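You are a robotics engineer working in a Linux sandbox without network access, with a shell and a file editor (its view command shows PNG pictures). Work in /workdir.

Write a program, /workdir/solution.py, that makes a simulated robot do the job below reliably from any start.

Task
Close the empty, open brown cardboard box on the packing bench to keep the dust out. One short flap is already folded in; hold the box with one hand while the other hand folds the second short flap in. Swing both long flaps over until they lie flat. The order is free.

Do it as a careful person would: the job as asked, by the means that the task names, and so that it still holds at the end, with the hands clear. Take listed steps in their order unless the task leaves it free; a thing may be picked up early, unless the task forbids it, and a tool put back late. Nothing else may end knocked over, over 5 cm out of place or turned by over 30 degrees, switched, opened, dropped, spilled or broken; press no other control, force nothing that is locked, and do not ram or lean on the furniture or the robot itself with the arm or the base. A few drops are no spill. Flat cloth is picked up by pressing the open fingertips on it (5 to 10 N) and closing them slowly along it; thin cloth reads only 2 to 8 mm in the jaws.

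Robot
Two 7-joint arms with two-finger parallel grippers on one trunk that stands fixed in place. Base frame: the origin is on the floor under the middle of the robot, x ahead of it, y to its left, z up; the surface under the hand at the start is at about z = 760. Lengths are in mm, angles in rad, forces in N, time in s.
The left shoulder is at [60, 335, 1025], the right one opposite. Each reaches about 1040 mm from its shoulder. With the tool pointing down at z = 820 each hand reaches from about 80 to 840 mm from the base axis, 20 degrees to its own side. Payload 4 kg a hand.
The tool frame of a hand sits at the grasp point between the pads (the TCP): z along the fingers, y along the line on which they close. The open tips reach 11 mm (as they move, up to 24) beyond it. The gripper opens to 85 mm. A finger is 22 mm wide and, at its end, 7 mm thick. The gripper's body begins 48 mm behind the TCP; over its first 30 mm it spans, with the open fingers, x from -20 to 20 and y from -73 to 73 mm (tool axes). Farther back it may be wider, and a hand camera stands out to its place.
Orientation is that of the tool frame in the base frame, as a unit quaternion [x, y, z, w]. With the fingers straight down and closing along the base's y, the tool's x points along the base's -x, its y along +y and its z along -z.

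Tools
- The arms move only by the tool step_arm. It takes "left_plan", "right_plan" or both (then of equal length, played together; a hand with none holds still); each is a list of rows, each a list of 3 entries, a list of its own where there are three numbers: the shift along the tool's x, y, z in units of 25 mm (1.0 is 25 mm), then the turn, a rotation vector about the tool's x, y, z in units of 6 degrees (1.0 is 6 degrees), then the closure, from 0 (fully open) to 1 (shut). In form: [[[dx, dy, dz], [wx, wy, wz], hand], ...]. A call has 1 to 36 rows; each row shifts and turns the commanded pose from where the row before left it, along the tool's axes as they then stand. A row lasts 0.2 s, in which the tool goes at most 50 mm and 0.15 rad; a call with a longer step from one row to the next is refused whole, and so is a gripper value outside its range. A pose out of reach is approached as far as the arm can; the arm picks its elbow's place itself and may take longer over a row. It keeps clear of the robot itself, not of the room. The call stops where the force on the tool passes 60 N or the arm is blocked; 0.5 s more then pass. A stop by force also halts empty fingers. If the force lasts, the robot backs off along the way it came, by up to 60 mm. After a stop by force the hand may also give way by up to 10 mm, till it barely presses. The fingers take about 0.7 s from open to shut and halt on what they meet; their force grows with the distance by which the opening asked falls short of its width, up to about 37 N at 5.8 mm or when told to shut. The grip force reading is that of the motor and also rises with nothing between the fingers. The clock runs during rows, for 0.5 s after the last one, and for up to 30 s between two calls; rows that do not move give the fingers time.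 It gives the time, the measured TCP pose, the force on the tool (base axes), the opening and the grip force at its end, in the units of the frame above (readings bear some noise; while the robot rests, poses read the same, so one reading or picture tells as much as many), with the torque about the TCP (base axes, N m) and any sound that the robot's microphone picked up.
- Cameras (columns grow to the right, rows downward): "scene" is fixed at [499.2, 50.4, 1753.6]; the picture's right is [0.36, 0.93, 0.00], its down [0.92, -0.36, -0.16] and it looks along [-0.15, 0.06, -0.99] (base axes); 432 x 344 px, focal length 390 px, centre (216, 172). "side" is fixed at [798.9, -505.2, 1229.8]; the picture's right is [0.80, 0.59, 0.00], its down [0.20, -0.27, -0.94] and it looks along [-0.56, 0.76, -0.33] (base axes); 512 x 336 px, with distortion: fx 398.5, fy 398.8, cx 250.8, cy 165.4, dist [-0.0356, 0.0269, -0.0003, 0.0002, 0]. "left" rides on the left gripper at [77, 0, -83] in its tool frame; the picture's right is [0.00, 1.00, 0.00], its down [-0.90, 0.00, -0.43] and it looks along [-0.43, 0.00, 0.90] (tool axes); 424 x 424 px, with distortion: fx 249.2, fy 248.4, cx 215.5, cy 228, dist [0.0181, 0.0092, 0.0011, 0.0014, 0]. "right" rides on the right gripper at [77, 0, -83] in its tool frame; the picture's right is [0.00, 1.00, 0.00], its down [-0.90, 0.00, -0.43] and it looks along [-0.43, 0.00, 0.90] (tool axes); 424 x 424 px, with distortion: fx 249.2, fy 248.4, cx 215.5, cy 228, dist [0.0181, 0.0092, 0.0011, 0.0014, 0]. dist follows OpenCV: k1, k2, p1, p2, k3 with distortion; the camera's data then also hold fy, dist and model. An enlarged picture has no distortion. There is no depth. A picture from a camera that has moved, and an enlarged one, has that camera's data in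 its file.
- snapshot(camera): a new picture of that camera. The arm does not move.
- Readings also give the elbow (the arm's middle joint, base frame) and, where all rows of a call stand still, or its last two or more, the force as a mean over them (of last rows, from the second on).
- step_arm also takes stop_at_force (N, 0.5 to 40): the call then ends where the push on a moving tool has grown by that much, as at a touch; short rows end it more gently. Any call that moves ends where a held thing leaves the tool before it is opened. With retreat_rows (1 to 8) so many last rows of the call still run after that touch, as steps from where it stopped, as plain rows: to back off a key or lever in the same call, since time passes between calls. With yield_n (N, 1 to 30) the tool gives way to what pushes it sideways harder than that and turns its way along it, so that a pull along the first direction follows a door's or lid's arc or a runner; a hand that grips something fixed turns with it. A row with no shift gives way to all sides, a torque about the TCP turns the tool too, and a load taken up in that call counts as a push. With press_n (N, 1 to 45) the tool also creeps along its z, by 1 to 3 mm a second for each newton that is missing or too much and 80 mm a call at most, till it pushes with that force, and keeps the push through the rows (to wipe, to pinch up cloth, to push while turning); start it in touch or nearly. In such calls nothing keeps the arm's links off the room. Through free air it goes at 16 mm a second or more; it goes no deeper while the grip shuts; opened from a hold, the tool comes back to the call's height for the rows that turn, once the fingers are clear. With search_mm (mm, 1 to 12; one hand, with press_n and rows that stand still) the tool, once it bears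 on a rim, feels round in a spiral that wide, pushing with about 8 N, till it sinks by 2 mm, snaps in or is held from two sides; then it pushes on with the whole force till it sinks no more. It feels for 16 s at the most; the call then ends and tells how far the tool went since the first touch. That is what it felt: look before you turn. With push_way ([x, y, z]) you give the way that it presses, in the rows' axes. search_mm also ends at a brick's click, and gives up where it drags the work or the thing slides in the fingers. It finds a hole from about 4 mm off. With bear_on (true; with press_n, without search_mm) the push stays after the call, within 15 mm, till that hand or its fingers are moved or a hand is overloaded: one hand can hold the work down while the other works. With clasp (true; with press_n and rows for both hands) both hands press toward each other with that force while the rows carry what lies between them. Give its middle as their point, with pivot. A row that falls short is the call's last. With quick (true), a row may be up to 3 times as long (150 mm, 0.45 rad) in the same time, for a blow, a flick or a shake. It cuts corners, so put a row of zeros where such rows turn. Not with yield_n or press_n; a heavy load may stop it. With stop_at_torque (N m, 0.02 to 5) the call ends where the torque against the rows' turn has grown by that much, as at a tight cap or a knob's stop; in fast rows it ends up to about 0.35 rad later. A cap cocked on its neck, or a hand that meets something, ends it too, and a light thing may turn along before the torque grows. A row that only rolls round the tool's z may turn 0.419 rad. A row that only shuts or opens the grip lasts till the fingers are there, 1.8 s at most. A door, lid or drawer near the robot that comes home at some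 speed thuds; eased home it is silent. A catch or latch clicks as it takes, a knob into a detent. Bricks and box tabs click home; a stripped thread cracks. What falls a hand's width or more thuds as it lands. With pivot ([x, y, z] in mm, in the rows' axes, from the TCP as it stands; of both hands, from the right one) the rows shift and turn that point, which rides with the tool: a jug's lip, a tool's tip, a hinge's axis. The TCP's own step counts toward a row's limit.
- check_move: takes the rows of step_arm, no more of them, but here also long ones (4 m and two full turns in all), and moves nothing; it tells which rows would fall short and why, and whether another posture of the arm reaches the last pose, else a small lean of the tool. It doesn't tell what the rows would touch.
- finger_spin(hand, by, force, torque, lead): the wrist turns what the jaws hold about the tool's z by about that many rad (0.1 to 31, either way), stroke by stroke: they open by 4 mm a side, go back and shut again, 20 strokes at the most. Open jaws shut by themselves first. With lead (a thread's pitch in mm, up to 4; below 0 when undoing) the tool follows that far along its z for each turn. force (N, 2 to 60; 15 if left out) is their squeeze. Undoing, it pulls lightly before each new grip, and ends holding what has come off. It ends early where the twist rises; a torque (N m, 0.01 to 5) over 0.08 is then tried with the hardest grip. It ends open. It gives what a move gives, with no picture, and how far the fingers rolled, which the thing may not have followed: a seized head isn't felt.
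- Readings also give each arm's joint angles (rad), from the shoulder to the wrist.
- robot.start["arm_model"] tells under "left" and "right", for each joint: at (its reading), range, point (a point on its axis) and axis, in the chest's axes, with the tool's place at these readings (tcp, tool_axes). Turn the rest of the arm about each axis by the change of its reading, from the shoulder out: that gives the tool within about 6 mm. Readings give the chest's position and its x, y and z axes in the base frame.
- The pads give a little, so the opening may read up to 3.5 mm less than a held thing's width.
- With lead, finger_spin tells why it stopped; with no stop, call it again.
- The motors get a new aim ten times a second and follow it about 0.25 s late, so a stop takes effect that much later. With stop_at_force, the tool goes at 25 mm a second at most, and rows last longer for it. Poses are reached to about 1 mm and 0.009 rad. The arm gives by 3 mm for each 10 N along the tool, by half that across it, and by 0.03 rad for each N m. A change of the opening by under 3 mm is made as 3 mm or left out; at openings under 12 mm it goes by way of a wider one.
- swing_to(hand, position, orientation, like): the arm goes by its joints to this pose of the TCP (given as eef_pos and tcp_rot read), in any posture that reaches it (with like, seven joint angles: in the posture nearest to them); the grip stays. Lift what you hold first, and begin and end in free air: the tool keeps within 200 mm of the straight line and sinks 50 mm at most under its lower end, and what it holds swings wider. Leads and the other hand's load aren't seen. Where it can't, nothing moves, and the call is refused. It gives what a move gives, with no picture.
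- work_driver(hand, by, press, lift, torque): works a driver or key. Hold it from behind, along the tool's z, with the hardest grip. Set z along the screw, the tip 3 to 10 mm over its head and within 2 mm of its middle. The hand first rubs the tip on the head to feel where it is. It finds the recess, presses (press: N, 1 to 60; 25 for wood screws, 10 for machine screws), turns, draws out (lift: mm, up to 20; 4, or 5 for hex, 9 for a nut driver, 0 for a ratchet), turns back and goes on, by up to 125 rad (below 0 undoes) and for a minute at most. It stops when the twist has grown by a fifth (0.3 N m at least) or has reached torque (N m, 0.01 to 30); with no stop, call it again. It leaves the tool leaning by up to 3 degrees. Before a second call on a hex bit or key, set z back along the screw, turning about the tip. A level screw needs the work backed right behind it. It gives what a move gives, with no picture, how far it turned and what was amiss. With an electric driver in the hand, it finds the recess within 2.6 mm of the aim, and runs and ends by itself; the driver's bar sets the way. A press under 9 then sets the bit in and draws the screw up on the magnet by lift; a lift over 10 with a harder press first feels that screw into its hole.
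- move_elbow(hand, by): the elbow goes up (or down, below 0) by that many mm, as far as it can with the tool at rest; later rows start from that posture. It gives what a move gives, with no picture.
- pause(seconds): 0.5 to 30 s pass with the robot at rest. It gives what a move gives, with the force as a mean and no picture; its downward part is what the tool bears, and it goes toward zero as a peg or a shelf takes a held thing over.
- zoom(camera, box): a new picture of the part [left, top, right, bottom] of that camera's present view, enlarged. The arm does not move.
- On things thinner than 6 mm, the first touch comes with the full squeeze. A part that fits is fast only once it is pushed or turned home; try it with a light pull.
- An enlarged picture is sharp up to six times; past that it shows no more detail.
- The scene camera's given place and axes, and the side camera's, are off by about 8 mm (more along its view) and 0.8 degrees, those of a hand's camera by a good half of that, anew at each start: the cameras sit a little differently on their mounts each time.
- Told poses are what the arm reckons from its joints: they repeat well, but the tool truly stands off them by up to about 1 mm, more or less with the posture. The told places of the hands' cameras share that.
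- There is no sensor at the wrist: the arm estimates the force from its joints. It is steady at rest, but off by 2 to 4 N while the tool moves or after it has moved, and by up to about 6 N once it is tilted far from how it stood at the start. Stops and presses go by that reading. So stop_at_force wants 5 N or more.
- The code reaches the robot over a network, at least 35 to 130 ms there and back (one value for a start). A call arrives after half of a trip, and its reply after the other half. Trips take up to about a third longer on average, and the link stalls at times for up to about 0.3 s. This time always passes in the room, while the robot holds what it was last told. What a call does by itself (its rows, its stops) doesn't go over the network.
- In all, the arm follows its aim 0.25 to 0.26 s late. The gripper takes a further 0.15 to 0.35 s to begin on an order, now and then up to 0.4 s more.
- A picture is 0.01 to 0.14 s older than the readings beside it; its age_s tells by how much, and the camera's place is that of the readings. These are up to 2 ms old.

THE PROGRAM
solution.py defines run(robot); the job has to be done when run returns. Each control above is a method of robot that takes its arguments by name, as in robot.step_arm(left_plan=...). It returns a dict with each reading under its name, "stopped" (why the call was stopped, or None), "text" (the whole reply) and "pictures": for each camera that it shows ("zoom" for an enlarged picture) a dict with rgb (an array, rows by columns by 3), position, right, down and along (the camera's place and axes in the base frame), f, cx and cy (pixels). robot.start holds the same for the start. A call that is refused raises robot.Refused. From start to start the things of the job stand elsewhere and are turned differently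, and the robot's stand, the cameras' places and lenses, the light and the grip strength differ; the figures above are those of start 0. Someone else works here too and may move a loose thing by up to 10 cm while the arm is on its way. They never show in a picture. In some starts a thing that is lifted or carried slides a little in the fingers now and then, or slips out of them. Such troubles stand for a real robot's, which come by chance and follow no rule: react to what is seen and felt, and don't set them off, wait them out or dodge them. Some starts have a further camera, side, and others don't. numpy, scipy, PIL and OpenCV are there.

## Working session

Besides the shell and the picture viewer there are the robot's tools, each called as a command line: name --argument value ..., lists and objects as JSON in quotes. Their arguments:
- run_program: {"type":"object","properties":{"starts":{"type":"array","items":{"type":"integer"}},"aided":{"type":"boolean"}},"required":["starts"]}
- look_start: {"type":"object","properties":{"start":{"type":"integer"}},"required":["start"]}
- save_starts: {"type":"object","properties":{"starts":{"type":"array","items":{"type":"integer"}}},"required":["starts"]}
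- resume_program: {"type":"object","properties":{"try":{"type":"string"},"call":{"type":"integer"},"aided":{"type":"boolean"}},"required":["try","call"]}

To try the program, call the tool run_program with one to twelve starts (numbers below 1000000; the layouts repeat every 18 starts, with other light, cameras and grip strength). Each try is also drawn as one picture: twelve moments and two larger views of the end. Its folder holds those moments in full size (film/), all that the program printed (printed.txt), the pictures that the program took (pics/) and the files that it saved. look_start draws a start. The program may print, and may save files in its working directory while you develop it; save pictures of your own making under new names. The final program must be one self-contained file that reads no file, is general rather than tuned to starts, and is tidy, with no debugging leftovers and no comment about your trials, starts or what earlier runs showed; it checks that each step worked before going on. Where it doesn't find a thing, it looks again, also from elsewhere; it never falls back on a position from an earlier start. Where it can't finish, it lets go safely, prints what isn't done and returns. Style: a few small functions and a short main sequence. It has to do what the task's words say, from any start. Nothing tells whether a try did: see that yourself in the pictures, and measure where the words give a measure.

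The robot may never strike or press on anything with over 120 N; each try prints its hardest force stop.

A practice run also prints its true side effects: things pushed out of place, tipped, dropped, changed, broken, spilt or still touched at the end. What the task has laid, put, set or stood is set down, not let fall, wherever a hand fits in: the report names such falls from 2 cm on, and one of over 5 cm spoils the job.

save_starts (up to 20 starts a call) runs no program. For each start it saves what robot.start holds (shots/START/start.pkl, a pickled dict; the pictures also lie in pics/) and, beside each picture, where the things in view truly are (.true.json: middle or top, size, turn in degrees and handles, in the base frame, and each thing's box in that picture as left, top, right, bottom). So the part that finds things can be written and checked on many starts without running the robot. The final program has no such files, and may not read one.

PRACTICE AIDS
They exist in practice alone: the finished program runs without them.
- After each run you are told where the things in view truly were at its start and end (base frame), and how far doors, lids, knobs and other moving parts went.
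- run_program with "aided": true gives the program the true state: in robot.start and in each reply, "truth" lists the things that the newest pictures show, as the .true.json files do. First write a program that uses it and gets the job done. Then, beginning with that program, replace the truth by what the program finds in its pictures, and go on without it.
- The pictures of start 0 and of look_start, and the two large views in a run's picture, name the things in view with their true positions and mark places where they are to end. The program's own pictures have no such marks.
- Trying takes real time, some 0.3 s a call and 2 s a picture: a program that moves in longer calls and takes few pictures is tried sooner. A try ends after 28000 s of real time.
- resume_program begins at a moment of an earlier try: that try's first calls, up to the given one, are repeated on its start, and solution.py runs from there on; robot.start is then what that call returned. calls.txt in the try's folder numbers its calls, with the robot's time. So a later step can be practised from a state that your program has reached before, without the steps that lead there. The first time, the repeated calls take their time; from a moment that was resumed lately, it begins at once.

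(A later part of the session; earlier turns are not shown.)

```bash
cd /workdir; cut -c1-270 runs/007_start23/log.txt; for s in 31 16 33; do echo == $s; sed -n '4,17p' runs/007_start$s/log.txt | cut -c1-270; done
```

```text
6.2 ([487.0, -124.0], -31.0, [-0.0, 108.0, 108.0, 108.0]) {} {'left': 0.5, 'right': 0.9} ('l', [416.1, 223.5, 1210.1], [0.9, 0.4, 1.9], 0.0, 24.4) ('r', [416.1, -223.5, 1208.8], [-0.6, 0.8, -2.8], 0.0, 23.9) 
# seen [ 491.2 -120.5  886.5] 328.4 [  0. 108. 105. 108.] 579 0.85
12.7 ([487.0, -124.0], -31.0, [-0.0, 108.0, 108.0, 108.0]) {} {'right': 1.2, 'left': 1.3} ('l', [330.6, -24.9, 1013.0], [2.0, 2.0, 0.5], 0.0, 23.8) ('r', [578.1, -187.9, 1012.6], [-1.3, 0.8, -0.1], 65.9, 0.0) 
# seen [ 483.  -124.3  886.5] 328.9 [  0. 108. 105. 108.] 381 0.83
17.7 ([487.0, -124.0], -31.0, [-0.0, 108.0, 108.0, 108.0]) {} {'right': 0.6} ('l', [330.8, -24.2, 1013.2], [1.8, 1.7, 0.7], 0.0, 24.3) ('r', [569.4, -190.7, 1011.4], [-1.1, 1.3, -1.1], 65.9, 0.1) 
24.7 ([487.0, -124.0], -31.0, [-0.0, 108.0, 108.0, 108.0]) {'stop_at_force': 8} {'right': 11.3} ('l', [330.7, -24.2, 1013.2], [2.0, 1.9, 0.5], 0.0, 24.0) ('r', [570.4, -191.4, 890.6], [-1.7, 1.4, 0.5], 66.4, 0.4) stopped in row 18 (right hand): the force on the tool cha
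25.7 ([487.0, -124.0], -31.0, [-0.0, 108.0, 108.0, 108.0]) {} {'right': 0.7} ('l', [330.7, -24.2, 1013.2], [2.0, 1.8, 0.4], 0.0, 24.1) ('r', [570.1, -190.8, 895.9], [-1.5, 1.3, -0.4], 65.9, 0.0) 
27.6 ([480.0, -120.0], -31.0, [-0.0, 108.0, 108.0, 108.0]) {} {'right': 1.0} ('l', [330.7, -24.2, 1013.2], [2.0, 1.8, 0.6], 0.0, 24.5) ('r', [557.6, -182.9, 897.2], [-0.9, 0.5, -0.1], 65.9, 0.2) 
30.0 ([480.0, -120.0], -31.0, [-0.0, 108.0, 108.0, 108.0]) {'press_n': 16.0, 'bear_on': True} {'right': 8.8} ('l', [330.4, -24.2, 1013.3], [1.9, 2.0, 0.5], 0.0, 23.9) ('r', [558.9, -183.5, 888.5], [-1.6, -1.8, 17.2], 68.7, 7.7) 
32.7 ([480.0, -120.0], -31.0, [-0.0, 108.0, 108.0, 108.0]) {'press_n': 16.0, 'bear_on': True} {'right': 1.8} ('l', [330.4, -24.2, 1013.3], [1.9, 2.0, 0.6], 0.0, 24.3) ('r', [557.8, -182.9, 889.8], [-2.3, -0.6, 15.8], 65.9, 14.6) 
35.5 ([480.0, -120.0], -31.0, [-0.0, 108.0, 108.0, 108.0]) {'press_n': 16.0, 'bear_on': True} {'right': 1.9} ('l', [330.5, -24.2, 1013.3], [2.0, 1.8, 0.5], 0.0, 24.3) ('r', [559.2, -183.6, 890.8], [-0.8, -0.5, 15.5], 63.6, 17.5) 
# seen [ 476.  -120.7  885.8] 328.5 [  0. 108. 105. 108.] 271 0.84
# can_follow left True 12
38.1 ([480.0, -120.0], -31.0, [-0.0, 108.0, 108.0, 108.0]) {} {'left': 0.5} ('l', [314.9, -24.4, 1012.8], [2.7, 0.1, -0.6], 0.0, 23.8) ('r', [559.2, -183.5, 890.9], [-0.9, -0.5, 15.3], 63.6, 17.5) 
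40.5 ([480.0, -120.0], -31.0, [-0.0, 108.0, 108.0, 108.0]) {'stop_at_force': 15} {'left': 0.9} ('l', [315.2, -24.9, 968.7], [2.2, 1.1, 1.5], 0.0, 23.7) ('r', [559.2, -183.5, 890.9], [-1.1, -0.5, 15.6], 63.6, 17.8) 
46.6 ([480.0, -119.0], -31.0, [-0.0, 7.6, 108.1, 108.1]) {'stop_at_force': 15} {'left': 0.6} ('l', [415.0, -93.0, 919.6], [2.5, 1.6, 0.0], 0.0, 23.9) ('r', [559.2, -183.5, 890.9], [-1.3, -0.5, 15.8], 63.6, 17.6) 
49.0 ([480.0, -119.0], -31.0, [-0.0, -0.0, 108.1, 108.1]) {'press_n': 10} {'left': 8.8} ('l', [414.6, -92.4, 910.8], [0.2, 3.3, 10.3], 0.0, 24.2) ('r', [559.2, -183.5, 890.9], [-0.7, -0.5, 15.4], 63.6, 17.5) 
51.3 ([480.0, -119.0], -31.0, [-0.0, -0.0, 108.1, 108.1]) {} {'left': 5.7} ('l', [412.9, -90.0, 1005.2], [1.0, 0.2, -1.7], 0.0, 23.6) ('r', [559.2, -183.5, 891.0], [-1.3, -0.4, 15.9], 63.6, 17.4) 
53.2 ([478.0, -119.0], -31.0, [-0.0, -0.0, 108.1, 108.1]) {} {'right': 4.9} ('l', [412.8, -89.8, 1004.7], [0.9, 0.1, -0.9], 0.0, 24.5) ('r', [558.6, -183.5, 886.1], [0.0, -0.6, 7.6], 75.2, 4.0) 
55.4 ([478.0, -119.0], -31.0, [-0.0, -0.0, 108.1, 108.1]) {} {'right': 4.3} ('l', [413.0, -89.8, 1004.7], [0.8, 0.1, -1.0], 0.0, 24.8) ('r', [561.4, -185.2, 1007.0], [-2.3, -0.1, -0.8], 73.6, 0.0) 
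59.9 ([478.0, -119.0], -31.0, [-0.0, -0.0, 108.1, 108.1]) {} {'left': 0.7, 'right': 1.0} ('l', [391.6, 102.9, 1209.5], [0.9, 1.9, -1.0], 0.0, 24.3) ('r', [391.9, -343.9, 1208.0], [0.0, 1.0, -2.1], 0.0, 23.5) 
# seen [ 481.2 -117.1  885.8] 328.8 [  3.   3. 108. 108.] 584 0.87
64.2 ([478.0, -119.0], -31.0, [-0.0, -0.0, 108.1, 108.1]) {} {'right': 1.1} ('l', [391.6, 102.5, 1209.0], [1.1, 1.6, -0.8], 0.0, 24.4) ('r', [408.1, -237.2, 1016.7], [-1.3, 1.1, -0.3], 0.0, 24.6) 
# seen [ 481.7 -118.1  885.8] 328.8 [  3.   3. 108. 108.] 434 0.88
# can_follow right True 12
66.6 ([478.0, -119.0], -31.0, [-0.0, -0.0, 108.1, 108.1]) {} {'right': 0.7} ('l', [391.6, 102.2, 1208.9], [1.1, 1.5, -0.8], 0.0, 24.3) ('r', [408.4, -239.5, 1015.7], [-1.6, 1.4, -1.2], 0.0, 24.1) 
68.9 ([478.0, -119.0], -31.0, [-0.0, -0.0, 108.1, 108.1]) {'stop_at_force': 15} {'right': 0.4} ('l', [391.5, 102.3, 1209.0], [1.2, 1.6, -0.7], 0.0, 24.2) ('r', [408.4, -239.0, 973.6], [-1.9, 1.3, -0.5], 0.0, 24.2) 
74.9 ([478.0, -119.0], -31.0, [-0.0, -0.0, 7.9, 108.1]) {'stop_at_force': 15} {'right': 0.4} ('l', [391.5, 102.3, 1209.0], [1.2, 2.0, -0.7], 0.0, 23.9) ('r', [465.6, -143.9, 922.1], [-1.3, 0.1, -0.6], 0.0, 24.1) 
77.4 ([478.0, -119.0], -31.0, [-0.0, -0.0, -0.0, 108.1]) {'press_n': 10} {'right': 8.5} ('l', [391.3, 102.3, 1209.0], [1.2, 1.9, -0.7], 0.0, 23.8) ('r', [465.9, -144.1, 913.6], [-3.6, 0.7, 8.6], 0.0, 19.9) 
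79.6 ([478.0, -119.0], -31.0, [-0.0, -0.0, -0.0, 108.1]) {} {'right': 4.4} ('l', [391.5, 102.2, 1209.0], [1.2, 1.8, -0.7], 0.0, 24.1) ('r', [465.5, -145.2, 1006.5], [-1.6, 1.7, -1.0], 0.0, 24.2) 
82.1 ([478.0, -119.0], -31.0, [-0.0, -0.0, -0.0, 108.1]) {} {'left': 0.6, 'right': 0.5} ('l', [397.3, 105.6, 1209.2], [1.2, 2.2, -0.3], 0.0, 24.2) ('r', [397.2, -341.7, 1209.0], [-0.3, 0.8, -1.0], 0.0, 24.1) 
# seen [ 481.9 -114.6  885.8] 329.0 [  3.   3.   3. 108.] 560 0.85
86.7 ([478.0, -119.0], -31.0, [-0.0, -0.0, -0.0, 108.1]) {} {'left': 1.1} ('l', [555.2, 5.8, 1016.0], [2.0, 1.5, 1.0], 0.0, 24.2) ('r', [397.1, -341.9, 1207.8], [-0.5, 0.8, 0.9], 0.0, 24.2) 
# seen [ 482.2 -117.3  885.8] 328.6 [  3.   3.   3. 108.] 407 0.85
# can_follow left True 12
89.3 ([478.0, -119.0], -31.0, [-0.0, -0.0, -0.0, 108.1]) {} {'left': 0.5} ('l', [556.1, 3.9, 1016.5], [2.1, 1.8, 0.2], 0.0, 24.3) ('r', [397.2, -342.0, 1207.8], [-0.8, 1.1, 0.6], 0.0, 24.6) 
91.7 ([478.0, -119.0], -31.0, [-0.0, -0.0, -0.0, 108.1]) {'stop_at_force': 15} {'left': 0.5} ('l', [555.8, 3.3, 972.9], [0.8, 0.8, 1.3], 0.0, 24.3) ('r', [397.2, -342.0, 1207.8], [-0.9, 1.0, -0.4], 0.0, 24.1) 
97.7 ([478.0, -119.0], -31.0, [-0.0, -0.0, -0.0, 8.2]) {'stop_at_force': 15} {'left': 0.6} ('l', [498.3, -91.3, 921.6], [1.8, 0.3, 0.5], 0.0, 24.2) ('r', [397.1, -341.9, 1207.9], [-1.0, 1.2, 0.0], 0.0, 24.4) 
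100.2 ([478.0, -119.0], -31.0, [-0.0, -0.0, -0.0, -0.0]) {'press_n': 10} {'left': 8.0} ('l', [498.7, -91.1, 913.6], [-0.5, 2.0, 10.9], 0.0, 20.0) ('r', [396.9, -341.9, 1207.9], [-1.0, 1.1, -0.1], 0.0, 24.0) 
102.4 ([478.0, -119.0], -31.0, [-0.0, -0.0, -0.0, -0.0]) {} {'left': 5.8} ('l', [498.5, -91.8, 1005.0], [2.1, 0.1, -0.9], 0.0, 24.0) ('r', [397.2, -342.0, 1207.8], [-1.0, 0.9, -0.8], 0.0, 23.5) 
105.0 ([478.0, -119.0], -31.0, [-0.0, -0.0, -0.0, -0.0]) {} {'left': 2.0, 'right': 0.7} ('l', [397.3, 105.2, 1210.4], [-0.5, 3.2, -0.6], 0.0, 24.4) ('r', [398.7, -340.3, 1209.2], [-1.3, 0.5, -1.2], 0.0, 23.8) 
# seen [ 481.2 -114.2  885.8] 329.0 [3. 3. 3. 6.] 522 0.84
== 31
# seen [416.9 141.7 886.5] 6.0 [  3. 105. 108. 108.] 277 0.83
16.1 ([416.0, 144.0], 6.0, [-0.0, 108.0, 108.0, 108.0]) {} {'right': 1.1} ('l', [230.2, 116.2, 1014.2], [-0.7, -1.1, 0.7], 0.0, 25.6) ('r', [520.7, 157.0, 1011.6], [0.9, 1.1, -0.9], 66.0, 0.0) 
22.7 ([416.0, 144.0], 6.0, [-0.0, 108.0, 108.0, 108.0]) {'stop_at_force': 8} {'right': 12.3} ('l', [230.2, 116.1, 1014.2], [-0.7, -1.1, 0.7], 0.0, 26.5) ('r', [521.4, 156.0, 900.4], [-0.1, -0.5, 1.8], 66.0, 0.7) stopped in row 17 (right hand): the force on the tool chan
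23.7 ([416.0, 144.0], 6.0, [-0.0, 108.0, 108.0, 108.0]) {} {'right': 0.9} ('l', [230.2, 116.2, 1014.2], [-0.8, -1.1, 0.7], 0.0, 26.3) ('r', [521.6, 156.6, 905.8], [0.1, 1.0, -1.1], 66.0, 0.0) 
25.5 ([411.0, 143.0], 6.0, [-0.0, 108.0, 108.0, 108.0]) {} {'right': 1.1} ('l', [230.2, 116.2, 1014.2], [-0.7, -1.0, 0.6], 0.0, 26.5) ('r', [506.4, 154.3, 906.0], [0.3, 1.0, -1.2], 66.0, 0.4) 
27.9 ([411.0, 143.0], 6.0, [-0.0, 108.0, 108.0, 108.0]) {'press_n': 16.0, 'bear_on': True} {'right': 7.2} ('l', [229.9, 116.0, 1014.3], [-0.8, -1.1, 0.6], 0.0, 25.9) ('r', [508.0, 154.4, 899.0], [-0.4, -3.2, 16.1], 68.0, 6.1) 
30.5 ([411.0, 143.0], 6.0, [-0.0, 108.0, 108.0, 108.0]) {'press_n': 16.0, 'bear_on': True} {'right': 1.0} ('l', [229.9, 116.0, 1014.3], [-0.8, -1.0, 0.6], 0.0, 26.0) ('r', [507.5, 154.0, 899.8], [-0.5, -2.8, 16.3], 65.1, 9.8) 
33.1 ([411.0, 144.0], 6.0, [-0.0, 108.0, 108.0, 108.0]) {'press_n': 16.0, 'bear_on': True} {'right': 1.3} ('l', [229.9, 116.0, 1014.3], [-0.8, -1.3, 0.8], 0.0, 26.6) ('r', [508.5, 154.6, 900.4], [1.3, -2.2, 17.2], 62.7, 19.4) 
# seen [410.1 142.8 886.8] 5.7 [  3. 105. 108. 108.] 202 0.78
# can_follow left True 12
35.1 ([411.0, 144.0], 6.0, [-0.0, 108.0, 108.0, 108.0]) {} {'left': 0.5} ('l', [226.1, 120.7, 1013.3], [0.0, -0.2, 0.5], 0.0, 26.2) ('r', [508.5, 154.8, 900.4], [1.4, -2.0, 17.2], 62.7, 19.3) 
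37.4 ([411.0, 144.0], 6.0, [-0.0, 108.0, 108.0, 108.0]) {'stop_at_force': 15} {'left': 1.2} ('l', [224.8, 120.7, 971.2], [-0.2, -1.0, 1.1], 0.0, 26.2) ('r', [508.5, 154.9, 900.4], [1.5, -1.6, 17.0], 62.7, 19.1) 
43.5 ([411.0, 144.0], 6.0, [-0.0, 9.0, 108.1, 108.1]) {'stop_at_force': 15} {'left': 0.8} ('l', [344.6, 122.8, 921.2], [-0.5, -1.6, 0.6], 0.0, 25.9) ('r', [508.5, 155.1, 900.4], [1.7, -1.1, 16.8], 62.7, 19.3) 
45.9 ([411.0, 144.0], 6.0, [-0.0, -0.0, 108.1, 108.1]) {'press_n': 10} {'left': 9.6} ('l', [344.5, 122.1, 911.6], [-2.3, 0.8, 10.2], 0.0, 23.6) ('r', [508.5, 155.1, 900.4], [2.7, -0.3, 16.5], 62.7, 18.9) 
== 16
# seen [ 609.1 -180.4  886.5] 311.7 [  0. 108. 108. 108.] 358 0.86
15.0 ([609.0, -178.0], -48.0, [-0.0, 108.0, 108.0, 108.0]) {} {'right': 0.7} ('l', [482.8, -37.0, 1012.3], [0.7, 1.1, -1.8], 0.0, 30.0) ('r', [670.8, -268.6, 1011.2], [-0.7, 3.1, 2.3], 65.9, 0.1) 
22.1 ([609.0, -178.0], -48.0, [-0.0, 108.0, 108.0, 108.0]) {'stop_at_force': 8} {'right': 11.3} ('l', [482.7, -37.0, 1012.3], [0.6, 0.9, -1.7], 0.0, 29.9) ('r', [672.9, -268.8, 893.1], [-0.9, 1.5, 3.8], 66.2, 1.4) stopped in row 19 (right hand): the force on the tool ch
23.0 ([609.0, -178.0], -48.0, [-0.0, 108.0, 108.0, 108.0]) {} {'right': 0.3} ('l', [482.8, -37.1, 1012.2], [0.7, 0.9, -1.7], 0.0, 30.3) ('r', [671.3, -268.3, 898.8], [-0.3, 2.0, 0.7], 65.9, 0.0) 
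24.8 ([608.0, -176.0], -48.0, [-0.0, 108.0, 108.0, 108.0]) {} {'right': 0.2} ('l', [482.8, -37.0, 1012.2], [0.7, 1.0, -1.6], 0.0, 29.9) ('r', [661.9, -257.7, 899.0], [0.4, 0.7, 1.3], 65.9, 0.3) 
27.2 ([608.0, -176.0], -48.0, [-0.0, 108.0, 108.0, 108.0]) {'press_n': 16.0, 'bear_on': True} {'right': 7.0} ('l', [482.5, -37.0, 1012.4], [0.7, 0.9, -1.7], 0.0, 30.1) ('r', [662.1, -258.1, 892.0], [-0.8, 1.1, 16.2], 67.7, 5.1) 
29.7 ([608.0, -176.0], -48.0, [-0.0, 108.0, 108.0, 108.0]) {'press_n': 16.0, 'bear_on': True} {'right': 1.7} ('l', [482.5, -37.0, 1012.4], [0.8, 1.0, -1.7], 0.0, 29.9) ('r', [662.9, -258.6, 893.4], [-0.8, 0.2, 16.0], 64.1, 10.7) 
33.2 ([606.0, -174.0], -48.0, [-0.0, 108.0, 108.0, 108.0]) {'press_n': 16.0, 'bear_on': True} {'right': 1.5} ('l', [482.5, -37.0, 1012.4], [0.8, 0.8, -1.5], 0.0, 30.7) ('r', [663.3, -258.8, 894.8], [2.1, -0.3, 15.3], 60.8, 7.1) 
# seen [ 606.1 -176.8  885.7] 311.6 [  0. 108. 108. 108.] 243 0.84
# can_follow left True 12
35.1 ([606.0, -174.0], -48.0, [-0.0, 108.0, 108.0, 108.0]) {} {'left': 0.5} ('l', [481.8, -35.6, 1012.5], [1.1, -0.2, -1.9], 0.0, 30.4) ('r', [663.2, -258.7, 894.8], [2.1, -0.2, 15.1], 60.8, 6.8) 
37.6 ([606.0, -174.0], -48.0, [-0.0, 108.0, 108.0, 108.1]) {'stop_at_force': 15} {'left': 0.5} ('l', [482.0, -36.3, 969.0], [-0.1, -0.3, 0.4], 0.0, 29.8) ('r', [663.2, -258.6, 894.8], [1.9, -0.1, 15.0], 60.8, 7.1) 
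43.6 ([606.0, -174.0], -48.0, [-0.0, 7.8, 108.1, 108.1]) {'stop_at_force': 15} {'left': 0.7} ('l', [564.0, -125.7, 919.4], [-1.6, -0.1, -0.2], 0.0, 30.1) ('r', [663.0, -258.4, 894.8], [1.7, 0.2, 15.1], 60.8, 6.9) 
46.0 ([606.0, -174.0], -48.0, [-0.0, -0.0, 108.1, 108.1]) {'press_n': 10} {'left': 9.4} ('l', [564.4, -124.9, 910.0], [-3.0, 0.7, 9.5], 0.0, 30.6) ('r', [663.0, -258.4, 894.7], [0.8, 0.0, 16.5], 60.8, 6.8) 
== 33
# seen [ 582.7 -136.7  886.5] 46.9 [  0. 108. 108. 108.] 316 0.87
17.8 ([586.0, -136.0], 47.0, [-0.0, 108.0, 108.0, 108.0]) {} {'left': 1.2} ('l', [654.1, -59.6, 1011.0], [-1.6, 0.8, -2.1], 66.0, 0.0) ('r', [458.1, -273.4, 1012.8], [0.0, 0.3, -2.9], 0.0, 25.2) 
24.7 ([586.0, -136.0], 47.0, [-0.0, 108.0, 108.0, 108.0]) {'stop_at_force': 8} {'left': 11.0} ('l', [654.9, -58.9, 897.1], [0.1, 0.4, 0.2], 66.0, 0.2) ('r', [458.1, -273.4, 1012.8], [-0.1, 0.2, -2.8], 0.0, 24.8) stopped in row 18 (left hand): the force on the tool chang
25.7 ([586.0, -136.0], 47.0, [-0.0, 108.0, 108.0, 108.0]) {} {'left': 0.3} ('l', [654.6, -59.0, 903.0], [-1.5, 0.1, -0.3], 66.0, 0.0) ('r', [458.0, -273.5, 1012.8], [-0.1, 0.4, -2.6], 0.0, 25.8) 
27.4 ([582.0, -141.0], 47.0, [-0.0, 108.0, 108.0, 108.0]) {} {'left': 0.7} ('l', [645.9, -69.0, 902.7], [1.5, 0.5, 0.8], 66.0, 0.1) ('r', [458.1, -273.5, 1012.8], [0.0, 0.4, -2.6], 0.0, 25.1) 
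29.8 ([582.0, -141.0], 47.0, [-0.0, 108.0, 108.0, 108.0]) {'press_n': 16.0, 'bear_on': True} {'left': 7.0} ('l', [645.9, -69.7, 895.7], [-3.1, 2.5, 16.2], 68.0, 5.8) ('r', [457.7, -273.3, 1013.0], [0.0, 0.4, -2.6], 0.0, 25.3) 
32.5 ([582.0, -141.0], 47.0, [-0.0, 108.0, 108.0, 108.0]) {'press_n': 16.0, 'bear_on': True} {'left': 1.2} ('l', [646.7, -69.1, 896.3], [-3.2, 2.4, 15.8], 65.6, 11.7) ('r', [457.7, -273.3, 1013.0], [0.0, 0.4, -2.6], 0.0, 25.3) 
35.1 ([582.0, -141.0], 47.0, [-0.0, 108.0, 108.0, 108.0]) {'press_n': 16.0, 'bear_on': True} {'left': 0.3} ('l', [646.9, -68.9, 896.5], [-4.0, 4.4, 15.7], 64.8, 16.5) ('r', [457.7, -273.3, 1013.0], [0.0, 0.4, -2.6], 0.0, 24.8) 
# seen [ 577.9 -141.8  885.5] 47.0 [  0. 108. 108. 108.] 234 0.83
# can_follow right True 12
37.1 ([582.0, -141.0], 47.0, [-0.0, 108.0, 108.0, 108.0]) {} {'right': 0.4} ('l', [647.0, -69.0, 896.5], [-3.8, 4.2, 15.7], 64.8, 16.2) ('r', [453.0, -280.8, 1012.3], [0.1, 0.8, -1.4], 0.0, 24.8) 
39.4 ([582.0, -141.0], 47.0, [-0.0, 108.0, 108.0, 108.0]) {'stop_at_force': 15} {'right': 1.1} ('l', [647.0, -69.0, 896.5], [-3.9, 4.2, 15.9], 64.8, 16.5) ('r', [453.1, -281.2, 968.4], [-0.5, 1.1, -0.5], 0.0, 25.2) 
45.5 ([582.0, -141.0], 47.0, [-0.0, 8.6, 108.1, 108.1]) {'stop_at_force': 15} {'right': 0.6} ('l', [647.1, -69.1, 896.5], [-3.5, 4.0, 15.6], 64.8, 15.7) ('r', [541.0, -198.4, 920.5], [-1.2, 0.0, -1.2], 0.0, 25.1) 
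47.9 ([582.0, -141.0], 47.0, [-0.0, -0.0, 108.1, 108.1]) {'press_n': 10} {'right': 9.5} ('l', [647.1, -69.1, 896.6], [-3.0, 3.7, 15.4], 64.8, 16.1) ('r', [541.5, -198.3, 911.0], [-3.5, 1.0, 9.8], 0.0, 25.4) 
```

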